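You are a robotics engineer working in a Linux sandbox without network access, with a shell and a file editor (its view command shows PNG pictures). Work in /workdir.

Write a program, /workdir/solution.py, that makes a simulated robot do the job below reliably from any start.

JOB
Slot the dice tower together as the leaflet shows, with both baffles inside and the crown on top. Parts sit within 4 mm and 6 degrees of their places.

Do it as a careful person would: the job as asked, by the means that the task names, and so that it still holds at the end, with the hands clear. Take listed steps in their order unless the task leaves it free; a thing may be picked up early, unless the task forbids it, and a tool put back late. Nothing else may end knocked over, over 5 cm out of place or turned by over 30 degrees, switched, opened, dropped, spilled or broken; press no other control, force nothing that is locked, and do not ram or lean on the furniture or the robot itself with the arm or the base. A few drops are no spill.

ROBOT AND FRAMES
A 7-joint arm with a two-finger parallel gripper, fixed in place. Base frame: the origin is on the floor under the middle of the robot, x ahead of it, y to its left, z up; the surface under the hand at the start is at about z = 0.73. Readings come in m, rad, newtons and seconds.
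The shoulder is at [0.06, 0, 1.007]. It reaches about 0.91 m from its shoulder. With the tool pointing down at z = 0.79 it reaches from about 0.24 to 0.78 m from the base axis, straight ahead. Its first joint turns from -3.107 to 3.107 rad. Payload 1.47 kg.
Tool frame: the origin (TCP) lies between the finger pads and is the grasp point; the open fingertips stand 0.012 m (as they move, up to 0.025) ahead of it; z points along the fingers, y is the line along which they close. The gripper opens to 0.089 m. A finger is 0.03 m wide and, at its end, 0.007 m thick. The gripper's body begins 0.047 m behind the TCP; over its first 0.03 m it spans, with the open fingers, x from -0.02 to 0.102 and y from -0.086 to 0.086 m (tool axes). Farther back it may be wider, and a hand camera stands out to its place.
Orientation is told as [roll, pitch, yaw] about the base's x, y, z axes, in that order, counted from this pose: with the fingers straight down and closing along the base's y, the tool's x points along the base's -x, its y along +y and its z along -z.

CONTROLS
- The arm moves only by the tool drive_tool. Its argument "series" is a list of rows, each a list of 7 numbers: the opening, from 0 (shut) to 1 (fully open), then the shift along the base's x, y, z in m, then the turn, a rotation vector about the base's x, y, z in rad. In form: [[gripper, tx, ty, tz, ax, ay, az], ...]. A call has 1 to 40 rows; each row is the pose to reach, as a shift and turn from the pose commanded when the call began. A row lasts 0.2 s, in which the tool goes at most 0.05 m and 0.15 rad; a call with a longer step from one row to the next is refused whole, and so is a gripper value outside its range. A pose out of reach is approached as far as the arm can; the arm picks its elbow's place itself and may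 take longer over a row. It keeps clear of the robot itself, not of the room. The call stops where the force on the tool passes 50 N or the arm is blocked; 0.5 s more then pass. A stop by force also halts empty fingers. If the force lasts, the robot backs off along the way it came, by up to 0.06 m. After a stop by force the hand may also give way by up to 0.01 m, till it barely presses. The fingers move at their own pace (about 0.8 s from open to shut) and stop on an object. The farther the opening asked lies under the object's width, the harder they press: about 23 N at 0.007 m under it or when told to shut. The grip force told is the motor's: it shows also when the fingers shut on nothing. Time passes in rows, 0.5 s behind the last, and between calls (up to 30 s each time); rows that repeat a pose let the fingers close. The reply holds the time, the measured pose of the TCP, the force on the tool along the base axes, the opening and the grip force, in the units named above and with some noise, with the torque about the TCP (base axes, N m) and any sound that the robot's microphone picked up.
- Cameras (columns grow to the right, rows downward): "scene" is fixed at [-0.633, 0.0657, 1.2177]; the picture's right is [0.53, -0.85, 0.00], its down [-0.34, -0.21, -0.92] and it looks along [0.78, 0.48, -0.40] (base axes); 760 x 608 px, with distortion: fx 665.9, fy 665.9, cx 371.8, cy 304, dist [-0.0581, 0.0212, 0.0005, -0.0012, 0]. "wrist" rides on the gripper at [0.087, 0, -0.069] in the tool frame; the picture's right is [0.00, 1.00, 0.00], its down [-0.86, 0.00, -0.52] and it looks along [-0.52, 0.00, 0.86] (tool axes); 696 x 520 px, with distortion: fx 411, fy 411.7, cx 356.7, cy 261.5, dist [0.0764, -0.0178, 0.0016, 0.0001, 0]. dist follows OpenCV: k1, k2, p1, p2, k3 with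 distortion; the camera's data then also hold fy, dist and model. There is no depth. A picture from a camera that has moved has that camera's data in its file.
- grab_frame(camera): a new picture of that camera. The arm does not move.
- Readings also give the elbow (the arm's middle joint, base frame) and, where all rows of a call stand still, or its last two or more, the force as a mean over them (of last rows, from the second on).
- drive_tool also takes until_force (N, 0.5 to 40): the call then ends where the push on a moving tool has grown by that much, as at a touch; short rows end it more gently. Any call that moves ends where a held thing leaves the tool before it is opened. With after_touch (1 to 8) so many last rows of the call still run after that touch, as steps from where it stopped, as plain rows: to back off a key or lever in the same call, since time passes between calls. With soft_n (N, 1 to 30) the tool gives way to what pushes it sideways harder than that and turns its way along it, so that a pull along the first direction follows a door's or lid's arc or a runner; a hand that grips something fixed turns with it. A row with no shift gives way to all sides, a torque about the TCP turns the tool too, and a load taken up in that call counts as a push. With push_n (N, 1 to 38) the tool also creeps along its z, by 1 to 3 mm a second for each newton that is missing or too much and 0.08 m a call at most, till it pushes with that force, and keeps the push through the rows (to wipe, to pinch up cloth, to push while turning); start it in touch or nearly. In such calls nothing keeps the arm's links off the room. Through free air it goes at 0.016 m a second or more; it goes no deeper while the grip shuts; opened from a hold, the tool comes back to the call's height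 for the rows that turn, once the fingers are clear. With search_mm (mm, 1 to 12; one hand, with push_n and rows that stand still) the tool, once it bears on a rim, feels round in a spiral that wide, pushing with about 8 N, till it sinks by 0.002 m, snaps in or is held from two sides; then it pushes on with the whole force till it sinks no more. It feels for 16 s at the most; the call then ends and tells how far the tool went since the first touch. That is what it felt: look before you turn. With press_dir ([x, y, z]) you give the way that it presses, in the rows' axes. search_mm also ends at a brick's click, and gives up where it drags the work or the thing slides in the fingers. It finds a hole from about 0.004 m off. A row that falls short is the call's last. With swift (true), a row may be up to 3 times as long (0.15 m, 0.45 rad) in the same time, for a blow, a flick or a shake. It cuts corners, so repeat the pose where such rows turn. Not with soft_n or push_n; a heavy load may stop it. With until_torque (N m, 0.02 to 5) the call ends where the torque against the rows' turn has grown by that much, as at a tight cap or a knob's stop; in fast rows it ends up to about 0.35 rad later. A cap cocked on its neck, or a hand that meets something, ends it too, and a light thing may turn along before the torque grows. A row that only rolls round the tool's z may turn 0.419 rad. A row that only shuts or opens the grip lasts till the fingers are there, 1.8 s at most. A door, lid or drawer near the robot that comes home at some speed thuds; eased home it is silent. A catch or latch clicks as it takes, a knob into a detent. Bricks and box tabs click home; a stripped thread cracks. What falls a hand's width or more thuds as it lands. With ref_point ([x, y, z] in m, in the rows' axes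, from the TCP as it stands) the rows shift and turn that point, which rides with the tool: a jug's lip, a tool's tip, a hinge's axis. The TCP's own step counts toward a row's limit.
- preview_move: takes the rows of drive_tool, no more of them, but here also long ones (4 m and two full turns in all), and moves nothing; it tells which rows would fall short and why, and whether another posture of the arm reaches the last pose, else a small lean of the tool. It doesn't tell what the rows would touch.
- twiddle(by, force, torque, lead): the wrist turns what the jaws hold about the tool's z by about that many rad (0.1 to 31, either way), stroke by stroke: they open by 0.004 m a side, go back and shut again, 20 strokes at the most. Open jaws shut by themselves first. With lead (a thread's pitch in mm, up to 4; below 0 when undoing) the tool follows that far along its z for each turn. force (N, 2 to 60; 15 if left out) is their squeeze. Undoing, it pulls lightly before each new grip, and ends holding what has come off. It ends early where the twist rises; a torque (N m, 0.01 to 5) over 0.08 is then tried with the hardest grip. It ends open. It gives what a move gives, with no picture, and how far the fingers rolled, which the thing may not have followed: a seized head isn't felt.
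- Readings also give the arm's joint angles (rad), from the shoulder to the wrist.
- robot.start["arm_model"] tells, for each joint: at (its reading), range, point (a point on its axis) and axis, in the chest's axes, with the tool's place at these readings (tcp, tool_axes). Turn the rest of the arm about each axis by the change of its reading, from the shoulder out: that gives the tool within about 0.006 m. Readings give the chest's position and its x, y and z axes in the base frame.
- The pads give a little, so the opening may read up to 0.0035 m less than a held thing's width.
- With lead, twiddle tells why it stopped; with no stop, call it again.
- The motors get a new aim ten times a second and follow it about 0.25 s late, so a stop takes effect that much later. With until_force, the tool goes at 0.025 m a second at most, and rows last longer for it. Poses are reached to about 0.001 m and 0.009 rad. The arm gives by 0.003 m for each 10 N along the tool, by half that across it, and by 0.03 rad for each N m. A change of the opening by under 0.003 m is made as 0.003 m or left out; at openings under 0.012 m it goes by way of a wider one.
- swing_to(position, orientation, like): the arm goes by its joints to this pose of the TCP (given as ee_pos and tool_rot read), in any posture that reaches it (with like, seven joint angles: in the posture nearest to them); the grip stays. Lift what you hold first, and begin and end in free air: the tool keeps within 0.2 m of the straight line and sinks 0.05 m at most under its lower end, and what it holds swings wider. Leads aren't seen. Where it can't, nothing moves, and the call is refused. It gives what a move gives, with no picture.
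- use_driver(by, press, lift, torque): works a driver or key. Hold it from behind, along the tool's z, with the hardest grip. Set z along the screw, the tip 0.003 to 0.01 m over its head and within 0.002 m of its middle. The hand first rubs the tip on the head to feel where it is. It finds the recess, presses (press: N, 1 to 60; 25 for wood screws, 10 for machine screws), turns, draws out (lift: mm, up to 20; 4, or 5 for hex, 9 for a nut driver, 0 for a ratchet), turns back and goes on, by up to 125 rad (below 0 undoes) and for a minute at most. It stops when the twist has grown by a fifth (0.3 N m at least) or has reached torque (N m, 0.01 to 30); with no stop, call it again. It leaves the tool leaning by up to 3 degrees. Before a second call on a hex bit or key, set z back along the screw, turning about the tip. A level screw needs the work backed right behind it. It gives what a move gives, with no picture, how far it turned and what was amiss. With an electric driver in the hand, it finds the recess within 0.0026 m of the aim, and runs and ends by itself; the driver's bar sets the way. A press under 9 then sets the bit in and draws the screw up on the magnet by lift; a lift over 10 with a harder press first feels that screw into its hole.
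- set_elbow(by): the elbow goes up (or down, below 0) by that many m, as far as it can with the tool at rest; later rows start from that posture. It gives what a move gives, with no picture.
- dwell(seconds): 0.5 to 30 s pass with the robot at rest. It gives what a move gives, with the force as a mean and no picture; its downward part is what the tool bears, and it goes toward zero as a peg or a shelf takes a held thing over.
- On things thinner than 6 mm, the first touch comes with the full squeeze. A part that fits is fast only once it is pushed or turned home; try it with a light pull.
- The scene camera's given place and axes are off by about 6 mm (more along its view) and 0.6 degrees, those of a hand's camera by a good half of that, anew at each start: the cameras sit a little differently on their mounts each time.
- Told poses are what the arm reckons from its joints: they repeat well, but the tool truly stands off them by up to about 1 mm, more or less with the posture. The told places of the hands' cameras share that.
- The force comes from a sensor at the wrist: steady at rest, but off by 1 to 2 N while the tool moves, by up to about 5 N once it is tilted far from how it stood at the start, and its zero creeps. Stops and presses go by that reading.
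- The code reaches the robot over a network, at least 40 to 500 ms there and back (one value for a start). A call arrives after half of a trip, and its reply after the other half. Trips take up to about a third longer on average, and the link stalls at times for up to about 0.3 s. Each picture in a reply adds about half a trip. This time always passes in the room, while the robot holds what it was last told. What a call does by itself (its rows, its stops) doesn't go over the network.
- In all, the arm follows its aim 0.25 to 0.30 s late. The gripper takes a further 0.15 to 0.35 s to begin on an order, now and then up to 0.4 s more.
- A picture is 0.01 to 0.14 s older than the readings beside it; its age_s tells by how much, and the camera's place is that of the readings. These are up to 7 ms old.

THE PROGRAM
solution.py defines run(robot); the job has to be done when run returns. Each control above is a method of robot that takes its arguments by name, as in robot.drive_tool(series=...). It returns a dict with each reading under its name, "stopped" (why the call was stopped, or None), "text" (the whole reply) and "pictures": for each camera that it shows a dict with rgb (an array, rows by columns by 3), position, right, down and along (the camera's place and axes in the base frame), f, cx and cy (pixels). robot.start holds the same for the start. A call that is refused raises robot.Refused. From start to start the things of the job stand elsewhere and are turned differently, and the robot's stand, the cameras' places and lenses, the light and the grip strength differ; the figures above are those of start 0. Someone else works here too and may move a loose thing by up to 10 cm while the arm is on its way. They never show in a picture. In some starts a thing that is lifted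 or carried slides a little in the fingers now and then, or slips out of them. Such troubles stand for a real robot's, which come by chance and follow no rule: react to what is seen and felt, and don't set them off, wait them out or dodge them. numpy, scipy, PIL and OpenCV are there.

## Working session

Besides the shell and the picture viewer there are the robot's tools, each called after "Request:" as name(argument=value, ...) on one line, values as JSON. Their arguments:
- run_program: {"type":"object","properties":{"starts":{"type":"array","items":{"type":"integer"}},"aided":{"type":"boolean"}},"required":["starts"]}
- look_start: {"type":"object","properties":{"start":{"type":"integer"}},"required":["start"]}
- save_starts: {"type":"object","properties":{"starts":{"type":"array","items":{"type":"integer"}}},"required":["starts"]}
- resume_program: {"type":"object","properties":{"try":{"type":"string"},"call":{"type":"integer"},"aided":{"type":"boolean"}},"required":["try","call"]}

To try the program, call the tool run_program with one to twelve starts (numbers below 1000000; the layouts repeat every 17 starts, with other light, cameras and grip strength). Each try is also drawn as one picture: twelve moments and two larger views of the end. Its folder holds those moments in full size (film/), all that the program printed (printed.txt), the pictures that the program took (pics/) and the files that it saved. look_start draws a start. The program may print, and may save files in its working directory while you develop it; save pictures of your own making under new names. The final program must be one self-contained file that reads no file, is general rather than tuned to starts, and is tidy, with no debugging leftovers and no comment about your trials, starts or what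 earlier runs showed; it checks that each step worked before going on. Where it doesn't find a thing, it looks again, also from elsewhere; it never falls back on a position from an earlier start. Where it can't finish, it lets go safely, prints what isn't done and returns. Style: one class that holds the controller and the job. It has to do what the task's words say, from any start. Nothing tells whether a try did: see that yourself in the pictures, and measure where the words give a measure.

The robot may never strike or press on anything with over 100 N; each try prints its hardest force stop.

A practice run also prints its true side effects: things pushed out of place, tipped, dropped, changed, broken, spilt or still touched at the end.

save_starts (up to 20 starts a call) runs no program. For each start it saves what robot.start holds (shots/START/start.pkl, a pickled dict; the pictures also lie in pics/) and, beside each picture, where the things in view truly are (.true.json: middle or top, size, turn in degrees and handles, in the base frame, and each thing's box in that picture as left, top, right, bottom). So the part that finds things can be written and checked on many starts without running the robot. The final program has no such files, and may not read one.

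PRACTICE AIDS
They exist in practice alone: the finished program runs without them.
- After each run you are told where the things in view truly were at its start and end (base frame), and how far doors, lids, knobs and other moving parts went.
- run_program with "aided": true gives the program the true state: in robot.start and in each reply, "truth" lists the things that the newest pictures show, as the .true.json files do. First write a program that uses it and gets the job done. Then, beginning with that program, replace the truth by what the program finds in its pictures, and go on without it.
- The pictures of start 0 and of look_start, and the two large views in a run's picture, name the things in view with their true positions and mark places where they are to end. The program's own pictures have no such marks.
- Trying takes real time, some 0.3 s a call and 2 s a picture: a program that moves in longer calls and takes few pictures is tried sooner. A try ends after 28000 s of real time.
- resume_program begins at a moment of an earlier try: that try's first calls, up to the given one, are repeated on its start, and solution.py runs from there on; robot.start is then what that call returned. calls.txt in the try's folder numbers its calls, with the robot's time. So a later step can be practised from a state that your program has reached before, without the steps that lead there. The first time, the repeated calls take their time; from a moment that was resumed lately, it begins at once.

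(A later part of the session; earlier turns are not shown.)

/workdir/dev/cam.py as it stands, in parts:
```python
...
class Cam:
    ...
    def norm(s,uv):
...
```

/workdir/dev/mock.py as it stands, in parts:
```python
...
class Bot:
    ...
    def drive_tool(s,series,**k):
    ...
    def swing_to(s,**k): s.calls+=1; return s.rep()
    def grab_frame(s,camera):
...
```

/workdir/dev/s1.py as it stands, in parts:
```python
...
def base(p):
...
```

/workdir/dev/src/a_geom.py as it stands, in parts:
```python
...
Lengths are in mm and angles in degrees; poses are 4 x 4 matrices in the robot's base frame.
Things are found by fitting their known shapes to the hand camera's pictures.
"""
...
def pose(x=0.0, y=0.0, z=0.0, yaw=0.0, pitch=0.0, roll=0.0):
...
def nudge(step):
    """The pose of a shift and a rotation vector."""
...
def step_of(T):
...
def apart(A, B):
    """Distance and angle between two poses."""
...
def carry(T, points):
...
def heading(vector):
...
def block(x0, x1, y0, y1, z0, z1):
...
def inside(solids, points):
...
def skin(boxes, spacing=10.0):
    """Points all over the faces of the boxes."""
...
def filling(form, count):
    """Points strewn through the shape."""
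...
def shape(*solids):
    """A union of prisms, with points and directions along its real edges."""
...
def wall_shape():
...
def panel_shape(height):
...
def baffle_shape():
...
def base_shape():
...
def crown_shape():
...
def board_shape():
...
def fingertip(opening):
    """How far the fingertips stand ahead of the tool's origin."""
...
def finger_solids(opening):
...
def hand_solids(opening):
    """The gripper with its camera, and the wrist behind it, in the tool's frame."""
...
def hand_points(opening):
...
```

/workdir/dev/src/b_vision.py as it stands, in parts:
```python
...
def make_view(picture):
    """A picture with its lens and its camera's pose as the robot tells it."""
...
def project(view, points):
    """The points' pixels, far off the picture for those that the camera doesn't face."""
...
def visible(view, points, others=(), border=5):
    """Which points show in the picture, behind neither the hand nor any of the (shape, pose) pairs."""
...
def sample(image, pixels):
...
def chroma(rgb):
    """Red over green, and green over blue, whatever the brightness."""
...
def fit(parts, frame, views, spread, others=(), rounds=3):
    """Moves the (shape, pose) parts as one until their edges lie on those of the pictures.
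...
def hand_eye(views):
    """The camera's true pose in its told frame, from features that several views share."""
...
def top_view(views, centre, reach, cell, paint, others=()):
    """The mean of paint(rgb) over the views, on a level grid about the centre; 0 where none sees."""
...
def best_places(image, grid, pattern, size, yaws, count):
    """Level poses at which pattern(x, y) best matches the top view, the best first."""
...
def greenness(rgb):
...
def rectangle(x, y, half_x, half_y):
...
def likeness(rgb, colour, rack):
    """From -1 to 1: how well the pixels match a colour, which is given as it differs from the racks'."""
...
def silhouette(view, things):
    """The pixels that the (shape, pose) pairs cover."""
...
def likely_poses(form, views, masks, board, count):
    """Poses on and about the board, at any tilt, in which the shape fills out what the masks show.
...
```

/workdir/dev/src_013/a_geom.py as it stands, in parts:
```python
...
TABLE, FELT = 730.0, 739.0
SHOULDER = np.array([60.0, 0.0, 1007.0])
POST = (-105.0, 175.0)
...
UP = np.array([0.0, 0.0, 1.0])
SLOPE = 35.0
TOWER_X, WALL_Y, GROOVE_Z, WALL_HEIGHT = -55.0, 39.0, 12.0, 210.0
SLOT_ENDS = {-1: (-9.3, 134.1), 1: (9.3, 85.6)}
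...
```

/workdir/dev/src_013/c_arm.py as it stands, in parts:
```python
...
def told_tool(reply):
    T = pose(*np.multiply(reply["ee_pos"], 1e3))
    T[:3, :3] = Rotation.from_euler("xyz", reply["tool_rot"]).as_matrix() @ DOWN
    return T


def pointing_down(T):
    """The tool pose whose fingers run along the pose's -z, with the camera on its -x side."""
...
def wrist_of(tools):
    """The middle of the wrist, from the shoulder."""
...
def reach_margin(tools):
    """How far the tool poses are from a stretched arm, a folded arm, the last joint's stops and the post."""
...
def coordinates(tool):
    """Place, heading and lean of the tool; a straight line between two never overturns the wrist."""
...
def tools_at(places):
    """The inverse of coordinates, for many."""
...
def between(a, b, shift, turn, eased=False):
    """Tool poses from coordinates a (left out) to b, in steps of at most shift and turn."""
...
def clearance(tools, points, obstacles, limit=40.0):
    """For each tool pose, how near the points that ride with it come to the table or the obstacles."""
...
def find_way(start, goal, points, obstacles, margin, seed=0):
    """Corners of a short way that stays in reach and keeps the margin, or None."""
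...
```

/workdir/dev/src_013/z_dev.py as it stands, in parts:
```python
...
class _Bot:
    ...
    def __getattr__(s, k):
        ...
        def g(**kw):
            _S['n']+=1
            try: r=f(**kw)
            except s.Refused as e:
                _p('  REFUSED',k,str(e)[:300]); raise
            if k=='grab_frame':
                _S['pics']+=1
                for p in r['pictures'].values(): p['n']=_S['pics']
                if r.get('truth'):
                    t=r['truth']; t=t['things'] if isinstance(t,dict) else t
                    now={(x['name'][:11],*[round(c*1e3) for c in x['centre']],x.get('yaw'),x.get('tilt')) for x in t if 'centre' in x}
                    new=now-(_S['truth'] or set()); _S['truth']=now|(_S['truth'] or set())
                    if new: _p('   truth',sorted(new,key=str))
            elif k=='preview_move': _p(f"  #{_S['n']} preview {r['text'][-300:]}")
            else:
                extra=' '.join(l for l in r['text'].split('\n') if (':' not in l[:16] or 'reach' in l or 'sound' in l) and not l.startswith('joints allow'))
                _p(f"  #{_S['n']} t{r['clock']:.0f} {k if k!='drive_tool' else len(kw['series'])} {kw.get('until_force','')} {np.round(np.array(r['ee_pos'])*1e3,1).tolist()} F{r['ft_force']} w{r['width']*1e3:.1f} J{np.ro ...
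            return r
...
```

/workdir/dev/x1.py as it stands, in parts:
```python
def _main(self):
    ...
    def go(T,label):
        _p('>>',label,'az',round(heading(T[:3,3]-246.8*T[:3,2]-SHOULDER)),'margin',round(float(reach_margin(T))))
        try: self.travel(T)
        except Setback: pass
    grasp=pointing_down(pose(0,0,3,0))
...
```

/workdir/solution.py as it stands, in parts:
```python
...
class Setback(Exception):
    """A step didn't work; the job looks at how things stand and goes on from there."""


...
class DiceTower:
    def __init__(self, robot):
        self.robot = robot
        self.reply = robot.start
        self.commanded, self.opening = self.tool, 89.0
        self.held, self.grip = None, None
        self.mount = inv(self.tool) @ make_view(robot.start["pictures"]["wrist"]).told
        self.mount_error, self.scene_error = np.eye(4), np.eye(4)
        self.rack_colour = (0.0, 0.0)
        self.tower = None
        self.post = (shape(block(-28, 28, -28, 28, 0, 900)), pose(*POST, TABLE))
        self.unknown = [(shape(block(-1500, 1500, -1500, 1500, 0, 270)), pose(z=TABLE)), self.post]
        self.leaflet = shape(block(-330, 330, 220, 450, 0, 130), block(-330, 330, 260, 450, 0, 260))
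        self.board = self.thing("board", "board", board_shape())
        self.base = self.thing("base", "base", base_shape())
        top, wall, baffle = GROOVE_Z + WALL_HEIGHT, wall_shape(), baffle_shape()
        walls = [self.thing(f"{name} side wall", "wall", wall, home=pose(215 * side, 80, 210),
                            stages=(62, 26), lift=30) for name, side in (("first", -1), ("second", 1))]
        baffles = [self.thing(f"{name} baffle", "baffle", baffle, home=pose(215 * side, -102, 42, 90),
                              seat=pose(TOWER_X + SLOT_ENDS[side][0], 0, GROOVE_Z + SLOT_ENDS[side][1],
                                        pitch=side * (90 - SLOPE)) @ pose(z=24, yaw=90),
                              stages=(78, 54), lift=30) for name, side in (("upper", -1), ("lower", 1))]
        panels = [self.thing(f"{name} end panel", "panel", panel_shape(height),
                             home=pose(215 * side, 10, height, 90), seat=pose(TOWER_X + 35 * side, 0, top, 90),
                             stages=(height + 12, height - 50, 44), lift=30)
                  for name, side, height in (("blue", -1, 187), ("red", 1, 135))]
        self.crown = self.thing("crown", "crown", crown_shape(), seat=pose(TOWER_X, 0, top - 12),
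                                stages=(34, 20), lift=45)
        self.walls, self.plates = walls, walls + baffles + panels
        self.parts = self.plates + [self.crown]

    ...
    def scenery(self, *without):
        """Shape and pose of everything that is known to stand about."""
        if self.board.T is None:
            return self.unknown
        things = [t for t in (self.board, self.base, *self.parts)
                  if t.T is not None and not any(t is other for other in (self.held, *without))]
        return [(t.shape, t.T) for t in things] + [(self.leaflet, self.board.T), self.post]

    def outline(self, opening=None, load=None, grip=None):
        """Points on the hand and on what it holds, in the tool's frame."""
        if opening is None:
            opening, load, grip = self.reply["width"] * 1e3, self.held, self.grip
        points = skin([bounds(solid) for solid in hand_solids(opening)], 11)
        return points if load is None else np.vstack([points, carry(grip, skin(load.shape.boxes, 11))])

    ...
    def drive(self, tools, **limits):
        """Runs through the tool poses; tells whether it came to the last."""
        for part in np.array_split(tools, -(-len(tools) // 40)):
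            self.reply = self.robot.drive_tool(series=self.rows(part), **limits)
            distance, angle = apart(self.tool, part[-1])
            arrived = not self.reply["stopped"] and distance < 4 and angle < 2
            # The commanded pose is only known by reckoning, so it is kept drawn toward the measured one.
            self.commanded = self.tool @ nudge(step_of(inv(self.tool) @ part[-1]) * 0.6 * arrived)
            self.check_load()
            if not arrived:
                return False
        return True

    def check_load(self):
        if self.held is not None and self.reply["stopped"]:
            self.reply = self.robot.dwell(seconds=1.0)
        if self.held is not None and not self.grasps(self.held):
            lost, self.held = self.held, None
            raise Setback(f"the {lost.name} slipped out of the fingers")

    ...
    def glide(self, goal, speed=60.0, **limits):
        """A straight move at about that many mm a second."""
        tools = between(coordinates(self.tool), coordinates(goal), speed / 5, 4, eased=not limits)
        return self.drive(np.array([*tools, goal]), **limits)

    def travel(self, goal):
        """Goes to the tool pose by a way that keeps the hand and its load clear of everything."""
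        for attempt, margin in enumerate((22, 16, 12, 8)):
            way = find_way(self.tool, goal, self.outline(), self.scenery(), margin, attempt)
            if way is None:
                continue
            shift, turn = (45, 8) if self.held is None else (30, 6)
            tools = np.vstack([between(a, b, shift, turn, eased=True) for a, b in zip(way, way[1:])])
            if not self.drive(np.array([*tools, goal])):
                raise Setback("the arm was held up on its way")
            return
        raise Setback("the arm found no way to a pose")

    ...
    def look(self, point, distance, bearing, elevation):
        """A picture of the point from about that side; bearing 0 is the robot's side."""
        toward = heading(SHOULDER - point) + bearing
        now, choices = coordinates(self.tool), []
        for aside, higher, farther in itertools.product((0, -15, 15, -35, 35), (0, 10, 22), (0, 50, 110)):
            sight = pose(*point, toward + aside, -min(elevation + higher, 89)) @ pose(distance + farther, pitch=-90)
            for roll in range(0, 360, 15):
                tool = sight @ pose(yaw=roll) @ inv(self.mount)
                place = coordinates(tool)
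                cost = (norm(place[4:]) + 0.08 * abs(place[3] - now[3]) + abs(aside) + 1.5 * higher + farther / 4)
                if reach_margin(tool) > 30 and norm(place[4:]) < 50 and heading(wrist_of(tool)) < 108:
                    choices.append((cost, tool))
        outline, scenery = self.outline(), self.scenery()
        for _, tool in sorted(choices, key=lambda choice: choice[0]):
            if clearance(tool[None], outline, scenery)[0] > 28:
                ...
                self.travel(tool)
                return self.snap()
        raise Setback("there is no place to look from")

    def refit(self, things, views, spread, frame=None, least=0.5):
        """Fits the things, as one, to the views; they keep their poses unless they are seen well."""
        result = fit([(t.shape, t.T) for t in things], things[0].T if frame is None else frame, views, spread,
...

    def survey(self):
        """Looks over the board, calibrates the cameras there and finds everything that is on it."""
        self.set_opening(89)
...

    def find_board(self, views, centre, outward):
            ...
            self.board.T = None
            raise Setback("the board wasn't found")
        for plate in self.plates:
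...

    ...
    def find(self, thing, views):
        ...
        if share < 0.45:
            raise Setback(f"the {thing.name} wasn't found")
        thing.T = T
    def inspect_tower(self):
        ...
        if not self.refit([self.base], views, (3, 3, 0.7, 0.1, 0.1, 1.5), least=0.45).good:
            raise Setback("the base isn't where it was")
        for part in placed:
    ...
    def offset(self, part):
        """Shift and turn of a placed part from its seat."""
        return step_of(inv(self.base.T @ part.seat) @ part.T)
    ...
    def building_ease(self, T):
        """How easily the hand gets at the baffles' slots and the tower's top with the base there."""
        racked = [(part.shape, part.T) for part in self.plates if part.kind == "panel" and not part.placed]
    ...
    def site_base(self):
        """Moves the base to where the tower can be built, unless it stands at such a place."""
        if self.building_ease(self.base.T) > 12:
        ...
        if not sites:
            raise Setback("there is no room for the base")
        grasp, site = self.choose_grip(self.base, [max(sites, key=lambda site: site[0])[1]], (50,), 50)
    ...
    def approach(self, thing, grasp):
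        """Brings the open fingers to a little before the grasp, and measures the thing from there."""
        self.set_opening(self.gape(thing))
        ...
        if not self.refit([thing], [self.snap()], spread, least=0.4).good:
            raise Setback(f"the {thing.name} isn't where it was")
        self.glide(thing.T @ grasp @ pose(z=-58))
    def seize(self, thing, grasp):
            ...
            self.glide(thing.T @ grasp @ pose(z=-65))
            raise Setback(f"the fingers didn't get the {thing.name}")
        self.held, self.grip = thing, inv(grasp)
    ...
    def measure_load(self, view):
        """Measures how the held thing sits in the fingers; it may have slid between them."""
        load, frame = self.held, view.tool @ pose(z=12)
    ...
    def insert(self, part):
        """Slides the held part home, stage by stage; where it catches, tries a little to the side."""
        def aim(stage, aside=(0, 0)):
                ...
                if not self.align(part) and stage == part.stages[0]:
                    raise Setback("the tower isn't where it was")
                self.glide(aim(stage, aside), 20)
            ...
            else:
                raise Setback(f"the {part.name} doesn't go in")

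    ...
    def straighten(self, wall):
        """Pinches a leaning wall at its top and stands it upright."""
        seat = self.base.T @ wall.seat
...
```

```bash
cd /workdir/dev; cat > src/d_job.py <<'EOF'


# ---------------------------------------------------------------- the job

class Setback(Exception):
    """A step didn't work; the job looks at how things stand and goes on from there."""


class DiceTower:
    def __init__(self, robot):
        self.robot = robot
        self.reply = robot.start
        self.commanded, self.opening = self.tool, 89.0
        self.held, self.grip = None, None
        self.mount = inv(self.tool) @ make_view(robot.start["pictures"]["wrist"]).told
        self.mount_error, self.scene_error = np.eye(4), np.eye(4)
        self.rack_colour, self.tower, self.setbacks = None, None, 0
        self.post = (shape(block(-28, 28, -28, 28, 0, 900)), pose(*POST, TABLE))
        self.unknown = [(shape(block(-1500, 1500, -1500, 1500, 0, 270)), pose(z=TABLE)), self.post]
        self.leaflet = shape(block(-330, 330, 220, 450, 0, 130), block(-330, 330, 260, 450, 0, 260))
        self.board = self.thing("board", "board", board_shape(), None)
        self.base = self.thing("base", "base", base_shape(), WALNUT, spans=(0, 65, 0), lift=50)
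        top, wall, baffle = GROOVE_Z + WALL_HEIGHT, wall_shape(), baffle_shape()
        walls = [self.thing(f"{name} side wall", "wall", wall, BIRCH, spans=(90, 6, 0), lift=30,
                            home=pose(215 * side, 80, WALL_HEIGHT), stages=(62, 26, 0))
                 for name, side in (("first", -1), ("second", 1))]
        baffles = [self.thing(f"{name} baffle", "baffle", baffle, YELLOW, spans=(0, 6, 42), lift=30,
                              home=pose(215 * side, -102, 42, 90), stages=(78, 54, 0),
                              seat=pose(TOWER_X + SLOT_ENDS[side][0], 0, GROOVE_Z + SLOT_ENDS[side][1],
                                        pitch=side * (90 - SLOPE)) @ pose(z=24, yaw=90))
                   for name, side in (("upper", -1), ("lower", 1))]
        panels = [self.thing(f"{name} end panel", "panel", panel_shape(height), colour, spans=(71.2, 6, 0), lift=30,
                             home=pose(215 * side, 10, height, 90), stages=(height + 12, height - 50, 44, 0),
                             seat=pose(TOWER_X + 35 * side, 0, top, 90))
                  for name, colour, side, height in (("blue", BLUE, -1, 187), ("red", RED, 1, 135))]
        self.crown = self.thing("crown", "crown", crown_shape(), WALNUT, spans=(6, 6, 0), lift=45,
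                                stages=(34, 20, 4.5), seat=pose(TOWER_X, 0, top - 12))
        self.walls, self.plates = walls, walls + baffles + panels
        self.parts = self.plates + [self.crown]

    @staticmethod
    def thing(name, kind, form, colour, **more):
        """A thing at the pose T. Its spans are its widths between the fingers along its axes; its home is in
        the board's frame, its seat in the base's, and its stages are heights over the seat on the way in."""
        return SimpleNamespace(name=name, kind=kind, shape=form, colour=colour, T=None, placed=False, **more)

    @property
    def tool(self):
        return told_tool(self.reply)

    @property
    def width(self):
        return self.reply["width"] * 1e3

    @property
    def placed(self):
        return [part for part in self.parts if part.placed]

    def known(self, *without):
        return [t for t in (self.board, self.base, *self.parts)
                if t.T is not None and not any(t is other for other in (self.held, *without))]

    def scenery(self, *without):
        """Shape and pose of everything that is known to stand about."""
        if self.board.T is None:
            return self.unknown
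        return [(t.shape, t.T) for t in self.known(*without)] + [(self.leaflet, self.board.T), self.post]

    def outline(self):
        """Points on the hand and on what it holds, in the tool's frame."""
        points = hand_points(round(self.width))
        return points if self.held is None else np.vstack([points, carry(self.grip, skin(self.held.shape.boxes, 11))])

    # ---- moving

    def rows(self, tools):
        now = self.commanded
        turns = Rotation.from_matrix(tools[:, :3, :3] @ now[:3, :3].T).as_rotvec()
        return np.c_[np.full(len(tools), self.opening / 89), (tools[:, :3, 3] - now[:3, 3]) / 1e3, turns].tolist()

    def drive(self, tools, **limits):
        """Runs through the tool poses; tells whether it came to the last."""
        for part in np.array_split(tools, -(-len(tools) // 40)):
            self.reply = self.robot.drive_tool(series=self.rows(part), **limits)
            distance, angle = apart(self.tool, part[-1])
            arrived = not self.reply["stopped"] and distance < 6 and angle < 2.5
            # The commanded pose is only known by reckoning, so it is kept drawn toward the measured one.
            trust = arrived * (0.6 if distance < 2 else 1)
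            self.commanded = self.tool @ nudge(step_of(inv(self.tool) @ part[-1]) * trust)
            self.check_load()
            if not arrived:
                return False
        return True

    def check_load(self):
        if self.held is not None and self.reply["stopped"]:
            self.reply = self.robot.dwell(seconds=1.0)
        if self.held is not None and abs(self.width - self.span(self.held, inv(self.grip))) > 3.8:
            lost, self.held = self.held, None
            lost.T = None
            raise Setback(f"the {lost.name} slipped out of the fingers")

    def glide(self, goal, speed=60.0, **limits):
        """A straight move at about that many mm a second."""
        tools = between(coordinates(self.tool), coordinates(goal), speed / 5, 4, eased=not limits)
        return self.drive(np.array([*tools, goal]), **limits)

    def travel(self, goal):
        """Goes to the tool pose by a way that keeps the hand and its load clear of everything."""
        for attempt, margin in enumerate((22, 16, 12, 8)):
            way = find_way(self.tool, goal, self.outline(), self.scenery(), margin, attempt + 4 * self.setbacks)
            if way is None:
                continue
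            shift, turn = (45, 8) if self.held is None else (30, 6)
            tools = np.vstack([between(a, b, shift, turn, eased=True) for a, b in zip(way, way[1:])])
            if not self.drive(np.array([*tools, goal])):
                raise Setback("the arm was held up on its way")
            return
        raise Setback("the arm found no way to a pose")

    def swing_elbow(self, out):
        """Goes to free air, and there swings the elbow out past the post or upright."""
        facing = np.clip(coordinates(self.tool)[3], 0, 170)
        self.travel(tools_at(np.array([[*(SHOULDER + [40, 560, 90]), facing, 0, 0]]))[0])
        like = [0.7, 0.5, 1.2, 1.2, -0.5, 1.7] if out else [1.5, 0.3, 0.0, 1.3, 0.0, 1.6]
        self.reply = self.robot.swing_to(position=list(self.reply["ee_pos"]), orientation=list(self.reply["tool_rot"]),
                                         like=[*like, self.reply["joint angles"][6]])
        self.commanded = self.tool
        self.check_load()

    def place_elbow(self, tools):
        """Has the elbow out if the tool poses lie behind the post, and upright if they don't."""
        behind = max(heading(wrist_of(tool)) for tool in tools) > 103
        joints = self.reply["joint angles"]
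        swung = joints[1] * np.sin(joints[2])
        if not ((joints[1] > 0 and swung > 0.35) if behind else abs(swung) < 0.25):
            self.swing_elbow(behind)

    def set_opening(self, opening):
        self.opening = opening
        self.drive(np.array([self.commanded] * 3))

    # ---- looking

    def snap(self):
        view = make_view(self.robot.grab_frame(camera="wrist")["pictures"]["wrist"])
        view.T, view.tool = view.told @ self.mount_error, view.told @ inv(self.mount)
        view.riders = [(shape(*finger_solids(self.width)), view.tool)]
        if self.held is not None:
            view.riders.append((self.held.shape, view.tool @ self.grip))
        return view

    def overview(self):
        view = make_view(self.robot.grab_frame(camera="scene")["pictures"]["scene"])
        view.T = self.scene_error @ view.told
        view.riders = [(shape(*hand_solids(self.width)), self.tool)]
        return view

    def look(self, point, distance, bearing, elevation):
        """A picture of the point from about that side; bearing 0 is the robot's side."""
        toward = heading(SHOULDER - point) + bearing
        now, choices = coordinates(self.tool), []
        for aside, higher, farther in itertools.product((0, -15, 15, -35, 35, -70, 70), (0, 10, 22), (0, 50, 110, 180)):
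            sight = pose(*point, toward + aside, -min(elevation + higher, 89)) @ pose(distance + farther, pitch=-90)
            for roll in range(0, 360, 15):
                tool = sight @ pose(yaw=roll) @ inv(self.mount)
                place = coordinates(tool)
                cost = norm(place[4:]) + 0.08 * abs(place[3] - now[3]) + abs(aside) + 1.5 * higher + farther / 4
                if reach_margin(tool) > 30 and norm(place[4:]) < 50 and heading(wrist_of(tool)) < 108:
                    choices.append((cost, tool))
        outline, scenery = self.outline(), self.scenery()
        for _, tool in sorted(choices, key=lambda choice: choice[0]):
            if clearance(tool[None], outline, scenery)[0] > 28:
                if self.held is None and heading(wrist_of(tool)) > 103:
                    self.place_elbow([tool])
                self.travel(tool)
                return self.snap()
        raise Setback("there is no place to look from")

    def refit(self, things, views, spread, frame=None, least=0.5):
        """Fits the things, as one, to the views; they keep their poses unless they are seen well."""
        result = fit([(t.shape, t.T) for t in things], things[0].T if frame is None else frame, views, spread,
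                     self.scenery(*things))
        result.good = result.share > least and result.count > 40
        if result.good:
            for t in things:
                t.T = result.motion @ t.T
        return result

    def survey(self):
        """Looks over the board, calibrates the cameras there and finds everything that is on it."""
        if self.held is None:
            self.set_opening(89)
        centre = self.rough_board() if self.board.T is None else self.board.T[:3, 3]
        outward = heading(centre - SHOULDER) - 90
        # Each survey looks from other places than the one before.
        wider, turned = (1, 1.5, 0.7, 1.9)[self.setbacks % 4], (0, -15, 15)[self.setbacks % 3]
        views = [self.look(carry(pose(*centre, outward), np.array([x, y, 0]) * wider), distance, bearing + turned, rise)
                 for x, y, distance, bearing, rise in ((110, 0, 400, 100, 72), (0, 0, 530, 0, 85),
                                                       (-50, -40, 420, 45, 58), (50, 40, 440, -45, 58),
                                                       (-110, 0, 400, -100, 72))]
        self.calibrate(views)
        if self.board.T is None:
            self.find_board(views, centre, outward)
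        loose = [thing for thing in (self.base, self.crown) if not thing.placed and thing is not self.held]
        for thing in loose:
            self.locate(thing, views)
        views += [self.look(centre if thing.T is None else thing.T[:3, 3], 290, bearing + turned, 55)
                  for thing, bearing in ((self.base, -60), (self.crown, 180), (self.base, 60))]
        self.calibrate(views)
        self.refit([self.board], views, (2, 2, 2, 0.05, 0.05, 0.4), least=0.35)
        for thing in loose + [plate for plate in self.plates if not plate.placed and plate is not self.held]:
            if not self.locate(thing, views) and not self.search(thing, views):
                raise Setback(f"the {thing.name} wasn't found")
        things = [(t.shape, t.T) for t in self.known()]
        result = fit(things, self.board.T @ pose(z=60), [self.overview()], (12, 12, 12, 0.6, 0.6, 0.6), [self.post])
        self.scene_error = inv(result.motion) @ self.scene_error

    def calibrate(self, views):
        if self.held is None:
            self.mount_error = hand_eye(views)
        for view in views:
            view.T = view.told @ self.mount_error

    def rough_board(self):
        """The middle of the green felt, from both cameras."""
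        views = [self.overview(), self.snap()]
        image, grid = top_view(views, np.r_[SHOULDER[:2], FELT], 1000, 10, lambda rgb: greenness(rgb).clip(0))
        return best_places(image, grid, lambda x, y: rectangle(x, y, 300, 180), 360, range(0, 180, 15), 1)[0][1][:3, 3]

    def find_board(self, views, centre, outward):
        image, grid = top_view(views, centre, 520, 5, greenness)
        self.board.T = best_places(image, grid, board_pattern, 400, outward + np.arange(-88, 90, 2), 1)[0][1]
        self.refit([self.board], views, (6, 6, 1, 0.05, 0.05, 1.5), least=0.2)
        for plate in self.plates:
            plate.T = self.board.T @ plate.home
        if not self.refit([self.board, *self.plates], views, (2, 2, 1, 0.05, 0.05, 0.4), least=0.42).good:
            self.board.T = None
            raise Setback("the board wasn't found")
        racks = carry(self.board.T, np.array([[[x, y, 16] for x in (-175, 175) for y in range(-140, 60, 10)]]))
        colours = np.vstack([sample(view.rgb, project(view, racks))[0][visible(view, racks[0], self.scenery())]
                             for view in views])
        self.rack_colour = np.median(colours, axis=0)

    def brownness(self, rgb):
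        red = chroma(rgb)[0] - chroma(self.rack_colour)[0]
        return np.clip((red - 0.02) / 0.05, -1, 1) * (red < 0.3)

    def best_guess(self, thing, guesses, views, spread, least):
        """Gives the thing the guessed pose that fits the views best; tells whether any fits."""
        riders = self.placed if thing is self.base else []
        others, results = self.scenery(thing, *riders), [(least, None)]
        for guess in guesses:
            for _ in range(2):
                group = [(thing.shape, guess)] + [(part.shape, guess @ part.seat) for part in riders]
                result = fit(group, guess @ pose(*thing.shape.hull.mean(0)), views, spread, others)
                guess = result.motion @ guess
            results.append((result.share * min(result.count / 200, 1), guess))
        thing.T = max(results, key=lambda result: result[0])[1]
        for part in riders:
            part.T = None if thing.T is None else thing.T @ part.seat
        return thing.T is not None

    def locate(self, thing, views):
        """Finds a plate where it was last seen, and the base or the crown wherever it stands upright."""
        guesses = [] if thing.T is None else [thing.T]
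        if thing.kind not in ("base", "crown"):
            return self.best_guess(thing, guesses, views, (1, 2, 1, 1, 0.4, 0.5), 0.5)
        pattern, level, turns, spread = ((base_pattern, 30, 360, (4, 4, 0.5, 0.05, 0.05, 2.5)) if thing is self.base
                                         else (crown_pattern, 20, 90, (3, 3, 3, 4, 4, 3)))
        others = self.scenery(thing, *self.placed) if thing is self.base else self.scenery(thing)
        image, grid = top_view(views, self.board.T[:3, 3] + UP * level, 420, 3, self.brownness, others)
        guesses += [T @ pose(z=-level, yaw=turn) for score, T in best_places(image, grid, pattern, 150, range(0, turns, 4), 3)
                    for turn in ((0,) if thing is self.base else (0, 90)) if score > 0.25]
        return (self.best_guess(thing, guesses, views, spread, 0.55)
                or self.best_guess(thing, guesses, views, (5, 5, 6, 5, 5, 3), 0.48))

    def search(self, thing, views):
        """Finds a thing by its colour, however it has fallen, and measures it from close by."""
        things, masks = [t for t in self.known(thing) if t is not self.board], []
        for view in views:
            mask = likeness(cv2.GaussianBlur(view.rgb, None, 1.2), thing.colour, self.rack_colour)
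            mask[silhouette(view, [(t.shape, t.T) for t in things] + view.riders) & (mask < 0)] = 0
            mask[silhouette(view, [(t.shape, t.T) for t in things if t.colour == thing.colour])] = 0
            masks.append(mask)
        guesses = [T for _, T in likely_poses(thing.shape, views, masks, self.board.T, 10)]
        return self.best_guess(thing, guesses, views, (3, 3, 3, 3, 3, 3), 0.4) and self.examine(thing, views)

    def examine(self, thing, views=()):
        """Measures a thing that lies or leans somewhere, and which way round it is."""
        middle = thing.shape.hull.mean(0)
        views = [*views, *(self.look(carry(thing.T, middle), 250, bearing, 60) for bearing in (-70, 70))]
        turns = [pose(), pose(pitch=180), pose(roll=180), pose(yaw=90 if thing is self.crown else 180)]
        guesses = [thing.T @ pose(*middle) @ turn @ pose(*-middle) for turn in turns]
        return self.best_guess(thing, guesses, views, (2, 2, 2, 2, 2, 2), 0.5)

    def inspect_tower(self):
        """Measures the base and what stands in it; a part that isn't in its place is to be set anew."""
        placed = self.placed
        point = carry(self.base.T, np.array([TOWER_X, 0, 135] if placed else [-25, 0, 30]))
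        side = np.sign(self.reply["joint angles"][6]) or 1
        views = [self.look(point, 290 if placed else 270, side * bearing, 48) for bearing in (40, 120)]
        if not self.refit([self.base], views, (3, 3, 0.7, 0.1, 0.1, 1.5), least=0.45).good:
            raise Setback("the base isn't where it was")
        for part in placed:
            part.T = self.base.T @ part.seat
        for part in placed:
            seen = self.refit([part], views, (1.5, 3, 4, 1.2, 0.7, 0.7), least=0.4)
            shift = self.offset(part)[:3]
            astray = abs(shift[2]) > 3.5 or norm(shift) > (3.5 if part is self.crown else 12)
            if part.kind == placed[-1].kind and (astray or seen.share < 0.3 and seen.count > 80):
                part.placed = False
                raise Setback(f"the {part.name} isn't in its place")
        steps = [step_of(inv(self.base.T) @ wall.T @ inv(wall.seat)) for wall in self.walls if wall.placed]
        self.tower = self.base.T @ nudge(np.mean(steps, axis=0)) if len(steps) == 2 else self.base.T

    def offset(self, part):
        """Shift and turn of a placed part from its seat."""
        return step_of(inv(self.base.T @ part.seat) @ part.T)

    # ---- choosing grips and places

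    @staticmethod
    def span(thing, grasp):
        return thing.spans[np.abs(grasp[:3, 1]).argmax()]

    def gape(self, thing, grasp):
        span = self.span(thing, grasp)
        return 16 if span == 6 else min(89, round(span * 1.3))

    @staticmethod
    def grips(thing):
        """Ways to hold the thing for setting it: (cost, the tool's pose in the thing's frame)."""
        if thing.kind == "base":
            return [(abs(lean), pointing_down(pose(-58, 0, 52, turn, lean)))
                    for turn in (0, 180) for lean in (0, 12, -12, 24, -24)]
        if thing.kind == "crown":
            return [(abs(lean), pointing_down(pose(yaw=side) @ pose(0, 49 if side % 180 else 46, 0, turn)
                                              @ pose(-lean / 3, 0, 9 + abs(lean) / 4, 0, lean) @ pose(z=26)))
                    for side in (0, 90, 180, 270) for turn in (0, 180) for lean in (0, 10, -10, 25, -25, 45, -45)]
        if thing.kind == "baffle":
            return [(0, pointing_down(pose(0, 0, 3, turn))) for turn in (0, 180)]
        return [(max(lean, -2 * lean) + 24 - depth, pointing_down(pose(0, 0, 0.2 * abs(lean) - depth, turn, lean)))
                for turn in (0, 180) for lean in (0, 8, 16, 24, 32, -8, -20, -32) for depth in (24, 16, 8)]

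    def makeshift_grips(self, thing):
        """Ways to get hold of a fallen part: the crown from below, a plate across its edges or at any edge."""
        middle = pose(*thing.shape.hull.mean(0))
        if thing is self.crown:
            return [(cost, middle @ pose(pitch=180) @ inv(middle) @ grasp) for cost, grasp in self.grips(thing)]
        half_x, _, half_z = np.ptp(thing.shape.hull, axis=0) / 2
        baffle, grips = thing.kind == "baffle", []
        tip = fingertip(thing.spans[2 if baffle else 0])
        for face, turn, lean, along, deeper in itertools.product(
                (90, -90), (0, 180), (0, 15, -15, 30, -30, 45, -45), (0, 15, -15, -30) if baffle else (0, -15, -30, 15), (0, 8)):
            corner = 15 * np.sin(np.radians(abs(lean)))
            at = middle @ (pose(along, roll=face) if baffle else pose(z=along, roll=face) @ pose(yaw=90))
            grips.append((abs(lean) + abs(along) / 2 - deeper,
                          pointing_down(at @ pose(z=corner - 2.6 - deeper, yaw=turn, pitch=lean) @ pose(z=tip))))
        for side, turn, lean in itertools.product((90, 180, 270), (0, 180), (0, 25, -25, 50, -50)):
            edge = half_z if side == 180 else min(half_x, 45 if thing.kind != "panel" else 35.6)
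            grips.append((abs(lean) / 2, pointing_down(middle @ pose(pitch=side) @ pose(z=edge - 3, yaw=turn, pitch=lean))))
        return grips

    def rests(self, part):
        """Where a fallen part can be laid for a better grip: the crown on its side, a plate on the tower."""
        middle = pose(*-part.shape.hull.mean(0))
        if part is self.crown:
            return [self.board.T @ pose(215 * rack, -30, 16 + (52 if side else 49), yaw, roll=roll) @ pose(yaw=side) @ middle
                    for rack in (1, -1) for yaw in (0, 90, 180, 270) for roll in (90, -90) for side in (0, 90)]
        yaws, ahead = ((90, 270), 22) if part.kind == "baffle" else ((0, 20, 40, 140, 160, 180, 200, 220, 320, 340), 18)
        return [self.tower @ pose(TOWER_X, 0, GROOVE_Z + WALL_HEIGHT + 3, yaw, roll=roll) @ pose(z=ahead) @ middle
                for yaw in yaws for roll in (90, -90)]

    @staticmethod
    def ease(tools, opening, obstacles):
        """The lesser of the room about the hand and the reach to spare, up to 25; the fingertips need less."""
        tools, points = np.array(tools), hand_points(round(opening))
        reach, tips = reach_margin(tools).min(), points[:, 2] > fingertip(opening) - 14
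        return reach if reach < 0 else min(25, reach, clearance(tools, points[~tips], obstacles, 25).min(),
                                           6 * clearance(tools, points[tips], obstacles, 5).min())

    def way_out(self, thing, T):
        """The straight move that frees the thing from what it stands in or lies under, with least rubbing."""
        body, others = carry(T, filling(thing.shape, 300)), self.scenery(thing)
        ways = [T[:3, 2], UP] + [side * T[:3, axis] + rise * UP for rise in (1, 0.2) for axis in (2, 0) for side in (1, -1)]
        lengths, choices = np.arange(5.0, 240, 5), []
        for way in (way / norm(way) for way in ways if way[2] > 0.1):
            moves = np.array([pose(*way * length) for length in lengths])
            free = (lengths >= thing.lift) & (clearance(moves, body, others) > 8)
            last = free.argmax() if free.any() else len(free) - 1
            swept = (body + moves[:last + 1, None, :3, 3]).reshape(-1, 3)
            rubbing = sum(inside(form.solids, carry(inv(P), swept)).sum() for form, P in others)
            choices.append((rubbing + lengths[last] / 5 + 4 * len(choices), moves[last]))
            if rubbing == 0 and way[2] > 0.9:
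                break
        return min(choices, key=lambda choice: choice[0])[1]

    def choose_grip(self, thing, T, grips, routes, fitted=()):
        """The plan that is easiest for taking the thing at T and bringing it along a route, if there is one."""
        here, there = self.scenery(thing), self.scenery(thing, *fitted)
        out, plans = self.way_out(thing, T), []
        for cost, grasp in grips:
            gape = self.gape(thing, grasp)
            taking = self.ease([T @ grasp @ pose(z=-back) for back in (0, 25, 60)] + [out @ T @ grasp], gape, here)
            for route in routes if taking > 3 else ():
                setting = self.ease([goal @ grasp for goal in route], gape, there)
                if setting > 3:
                    plans.append(SimpleNamespace(cost=cost + 250 / taking + 250 / setting, grasp=grasp, out=out,
                                                 route=route))
        return min(plans, key=lambda plan: plan.cost, default=None)

    def plan_setting(self, part, T):
        """A plan for setting the part in the tower. Only a wall can go in with a makeshift grip."""
        wall = part.kind == "wall"
        turns = (0,) if wall else (0, 180)
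        routes = [[self.tower @ part.seat @ pose(z=up, yaw=turn) for up in part.stages] for turn in turns]
        plan = self.choose_grip(part, T, self.grips(part), routes, () if wall else (self.base, *self.placed))
        return plan or (self.choose_grip(part, T, self.makeshift_grips(part), routes) if wall else None)

    def building_ease(self, T):
        """How easily the hand gets at the baffles' slots and the tower's top with the base there."""
        racked = [(part.shape, part.T) for part in self.plates if part.kind == "panel" and not part.placed]
        racked.append((self.leaflet, self.board.T))
        eases = []
        for part in self.parts:
            if not part.placed and part.kind != "wall":
                grasps = [grasp for cost, grasp in self.grips(part) if cost in (0, 16)]
                stages = (0, 40, 80) if part.kind == "baffle" else (part.stages[0] + 10,)
                ways = [np.array([T @ part.seat @ pose(z=up) @ grasp for up in stages]) for grasp in grasps]
                tools = max(ways, key=lambda way: reach_margin(way).min())
                eases.append(self.ease(tools, 18, racked) if part.kind == "baffle" else reach_margin(tools).min())
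        return min(eases)

    def choose_site(self):
        """A free place near the base at which the tower can be built."""
        racks = shape(*self.board.shape.solids[1:])
        obstacles = [(racks if form is self.board.shape else form, pose(z=50) @ T) for form, T in self.scenery(self.base)]
        footprint, sites = skin([[(-112, -56, 10), (112, 56, 34)]]), []
        for x, y, turn, skew in itertools.product(range(-30, 31, 15), range(-110, 71, 15), (0, 180), (0, -14, 14)):
            T = self.board.T @ pose(x, y, 0, turn + skew)
            room = clearance((pose(z=50) @ T)[None], footprint, obstacles)[0]
            if room > 10:
                distance, angle = apart(self.base.T, T)
                crown = norm((T @ self.crown.seat)[:2, 3] - self.crown.T[:2, 3])
                merit = min(self.building_ease(T), 20) + min(room, 20) / 3 + min(crown, 160) / 15
                sites.append((merit - distance / 25 - angle / 30, T))
        if not sites:
            raise Setback("there is no room for the base")
        return max(sites, key=lambda site: site[0])[1]

    # ---- taking and setting

    def approach(self, thing, grasp):
        """Brings the open fingers to a little before the grasp, and measures the thing from there."""
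        self.set_opening(self.gape(thing, grasp))
        self.travel(thing.T @ grasp @ pose(z=-65))
        spread = (2, 2, 1, 1.5, 1.5, 1.5) if thing is self.crown else (1, 1.5, 0.5, 0.5, 0.1, 0.7)
        seen = self.refit([thing], [self.snap()], spread, least=0.4)
        if not seen.good and seen.count > 40:
            raise Setback(f"the {thing.name} isn't where it was")
        self.glide(thing.T @ grasp @ pose(z=-58))

    def seize(self, thing, grasp):
        self.glide(thing.T @ grasp, 25, until_force=5)
        if apart(self.tool, thing.T @ grasp)[0] < 3:
            self.set_opening(0)
        if self.opening > 0 or abs(self.width - self.span(thing, grasp)) > 3.8:
            raise Setback(f"the fingers didn't get the {thing.name}")
        self.held, self.grip = thing, inv(grasp)

    def take(self, thing, plan):
        """Lifts the thing; if it stood upright and slides far in the fingers, grips it afresh."""
        self.place_elbow([thing.T @ plan.grasp] + [goal @ plan.grasp for goal in plan.route])
        self.approach(thing, plan.grasp)
        racked = hasattr(thing, "home") and thing.T[2, 2] > 0.99 and abs((thing.T - self.board.T @ thing.home)[2, 3]) < 3
        for attempt in range(4):
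            self.seize(thing, plan.grasp)
            self.glide(plan.out @ self.tool, 30)
            self.measure_load(self.snap())
            slide, tilt = apart(plan.grasp, inv(self.grip))
            firm = slide < (12 if thing.kind in ("wall", "panel") else 6) and tilt < 3
            if firm or attempt == 3 or thing.T[2, 2] < 0.99:
                return
            if racked and (inv(thing.T) @ self.tool @ self.grip)[2, 3] > 15:
                thing.T, racked = thing.T @ pose(y=8, z=16), False
                self.glide(thing.T @ pose(z=8) @ inv(self.grip), 20)
            self.set_down(thing.T)

    def measure_load(self, view):
        """Measures how the held thing sits in the fingers; it may have slid between them."""
        load, frame = self.held, view.tool @ pose(z=12)
        view.riders, overview, scenery = view.riders[:1], self.overview(), self.scenery()
        results = []
        for slide in range(-5, 36, 5) if self.span(load, inv(self.grip)) in (6, 65) else (0,):
            T = view.tool @ self.grip @ pose(z=-slide)
            result = fit([(load.shape, T)], frame, [view, overview], (2.5, 0.5, 3, 1.5, 2, 0.5), scenery)
            T = result.motion @ T
            results.append((result.share - 0.001 * apart(T, view.tool @ self.grip)[0], T))
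        share, T = max(results, key=lambda result: result[0])
        if share > 0.35:
            T = fit([(load.shape, T)], frame, [view], (0.7, 0.4, 0.7, 0.4, 0.4, 0.4), scenery).motion @ T
            self.grip = inv(view.tool) @ T
        view.riders.append((load.shape, view.tool @ self.grip))

    def set_down(self, T):
        self.glide(pose(z=5) @ T @ inv(self.grip), 25, until_force=8)
        self.glide(pose(z=-0.5) @ T @ inv(self.grip), 8, until_force=8)
        self.let_go()

    def let_go(self):
        thing, self.held = self.held, None
        thing.T = self.tool @ self.grip
        self.set_opening(self.gape(thing, inv(self.grip)))

    def back_off(self):
        """Draws the open fingers off what they held: along that thing if they point about along it."""
        axis = self.grip[:3, 2]
        self.glide(self.tool @ pose(*65 * (axis if axis[2] < -0.8 else -UP)), 40)

    def shift(self, thing, plan):
        """Carries the thing to where the plan's route ends and leaves it there."""
        self.take(thing, plan)
        self.travel(plan.route[0] @ inv(self.grip))
        self.measure_load(self.snap())
        self.set_down(plan.route[-1])
        self.back_off()

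    def site_base(self):
        """Moves the base to where the tower can be built, unless it stands at such a place."""
        if self.building_ease(self.base.T) > 12 and self.base.T[2, 2] > 0.9998:
            return
        site = self.choose_site()
        plan = self.choose_grip(self.base, self.base.T, self.grips(self.base), [[pose(z=50) @ site, site]])
        if plan is None:
            raise Setback("the base can't be taken")
        self.shift(self.base, plan)

    def retrieve(self, part):
        """Lays a fallen part where it can be gripped for setting."""
        routes = [[pose(z=35) @ T, T] for T in self.rests(part) if self.plan_setting(part, T)]
        plan = self.choose_grip(part, part.T, self.makeshift_grips(part), routes)
        if plan is None:
            raise Setback(f"the {part.name} can't be taken where it lies")
        self.shift(part, plan)
        if not self.examine(part):
            raise Setback(f"the {part.name} didn't stay where it was laid")

    def align(self, part):
        """Measures the held part and the tower in one picture; tells whether the tower is where it was."""
        view = self.snap()
        self.measure_load(view)
        standing = [self.base] if part.kind == "wall" else self.placed
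        seen = self.refit(standing, [view], (1.2, 1.2, 0.6, 0.1, 0.1, 0.4), self.tower @ part.seat, 0.38)
        if seen.good:
            self.tower = seen.motion @ self.tower
        return seen.share > 0.3 or seen.count < 60

    def insert(self, part):
        """Slides the held part home, stage by stage; where it catches, tries a little to the side."""
        def aim(stage, aside=(0, 0)):
            return self.tower @ pose(outward) @ part.seat @ pose(*aside, stage) @ inv(self.grip)

        for stage, following in zip(part.stages, part.stages[1:]):
            # A panel keeps a little away from the baffles' ends while it passes them.
            outward = 2 * np.sign(part.seat[0, 3] - TOWER_X) * (part.kind == "panel" and stage == part.stages[1])
            for aside in ((0, 0), (0, 0), (1.3, 0), (-1.3, 0), (0, 1.2), (0, -1.2), (2.6, 0), (-2.6, 0)):
                if not self.align(part) and stage == part.stages[0]:
                    raise Setback("the tower isn't where it was")
                self.glide(aim(stage, aside), 20)
                self.glide(aim(max(following, stage - 30), aside), 6, until_force=7)
                if apart(self.tool, aim(max(following, stage - 30), aside))[0] < 3:
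                    self.glide(aim(following), 15, until_force=7)
                if apart(self.tool, aim(following))[0] < 3:
                    break
                self.glide(aim(stage, aside), 20)
            else:
                self.glide(aim(part.stages[0] + 8), 25, until_force=10)
                raise Setback(f"the {part.name} doesn't go in")

    def fetch(self, part):
        """Takes the part with a grip in which it can be set."""
        if part.kind == "wall":
            taken = [np.sign(wall.seat[1, 3]) for wall in self.walls if wall.placed]
            far = np.sign((self.base.T[:3, 3] - SHOULDER) @ self.base.T[:3, 1])
            part.seat = pose(TOWER_X, WALL_Y * (-taken[0] if taken else far), GROOVE_Z + WALL_HEIGHT)
        # Of two like parts, the one nearer to where it goes in is taken.
        entry = self.tower @ part.seat @ pose(z=200)
        twin = min((p for p in self.parts if p.shape is part.shape and not p.placed), key=lambda p: apart(p.T, entry)[0])
        part.T, twin.T = twin.T, part.T
        plan = self.plan_setting(part, part.T)
        if plan is None and part.kind != "wall":
            self.retrieve(part)
            plan = self.plan_setting(part, part.T)
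        if plan is None:
            raise Setback(f"the {part.name} can't be taken and set within reach")
        part.seat = inv(self.tower) @ plan.route[-1] @ pose(z=-part.stages[-1])
        self.take(part, plan)

    def set_part(self, part):
        if self.held is not part:
            self.fetch(part)
        entry = self.tower @ part.seat @ pose(z=part.stages[0] + 8) @ inv(self.grip)
        self.place_elbow([entry]) if self.setbacks else None
        self.travel(entry)
        self.insert(part)
        self.let_go()
        part.placed = True
        self.back_off()

    def straighten(self, wall):
        """Pinches a leaning wall at its top and stands it upright."""
        seat = self.base.T @ wall.seat
        plan = self.choose_grip(wall, wall.T, self.grips(wall), [[seat]])
        if plan is not None:
            self.place_elbow([seat @ plan.grasp])
            self.approach(wall, plan.grasp)
            self.seize(wall, plan.grasp)
            self.glide(seat @ pose(y=-0.3 * np.sign(wall.seat[1, 3])) @ plan.grasp, 8, until_force=7)
            self.let_go()
            self.back_off()

    def put_back(self):
        """Leaves what the hand holds where it was taken."""
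        T = self.held.T
        with contextlib.suppress(Setback):
            self.travel(pose(z=25) @ T @ inv(self.grip))
        if self.held is not None:
            self.set_down(T)
            self.back_off()

    def regroup(self):
        """After a setback, frees the hand and brings the arm into the open."""
        due = next((part for part in self.parts if not part.placed), None)
        if self.held is not None and not (self.held is due and self.setting):
            self.put_back()
        elif self.held is None:
            self.set_opening(min(self.width + 10, 89))
            if self.ease([self.tool @ pose(z=-50)], self.width, self.scenery()) > 3:
                self.glide(self.tool @ pose(z=-50), 40)
        self.swing_elbow(False)

    def assemble(self):
        self.survey()
        if not self.placed and self.held is None:
            self.site_base()
        for part in self.parts:
            if not part.placed:
                self.inspect_tower()
                leaning = [wall for wall in self.walls if wall.placed and abs(self.offset(wall)[1]) > 3]
                if leaning and self.held is None:
                    for wall in leaning:
                        self.straighten(wall)
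                    self.inspect_tower()
                self.set_part(part)
        self.inspect_tower()

    def report(self):
        missing = [part.name for part in self.parts if not part.placed]
        if missing:
            print("Not done. Not set:", ", ".join(missing))
            return
        for part in self.parts:
            middle = pose(*part.shape.hull.mean(0))
            distance, angle = apart(self.base.T @ part.seat @ middle, part.T @ middle)
            if distance > 4 or angle > 6:
                missing.append(f"the {part.name} is {distance:.0f} mm and {angle:.0f} degrees off its place")
        print("Not done: " + "; ".join(missing) if missing else "The dice tower is complete.")

    def build(self):
        for self.setbacks in range(MOST_SETBACKS):
            try:
                if self.setbacks:
                    self.regroup()
                self.assemble()
                break
            except (Setback, self.robot.Refused) as setback:
                print("Setback:", setback)
        else:
            with contextlib.suppress(Setback, self.robot.Refused):
                self.setting = False
                self.regroup()
        self.report()


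def run(robot):
    DiceTower(robot).build()
EOF
```

```text
(no output)
```

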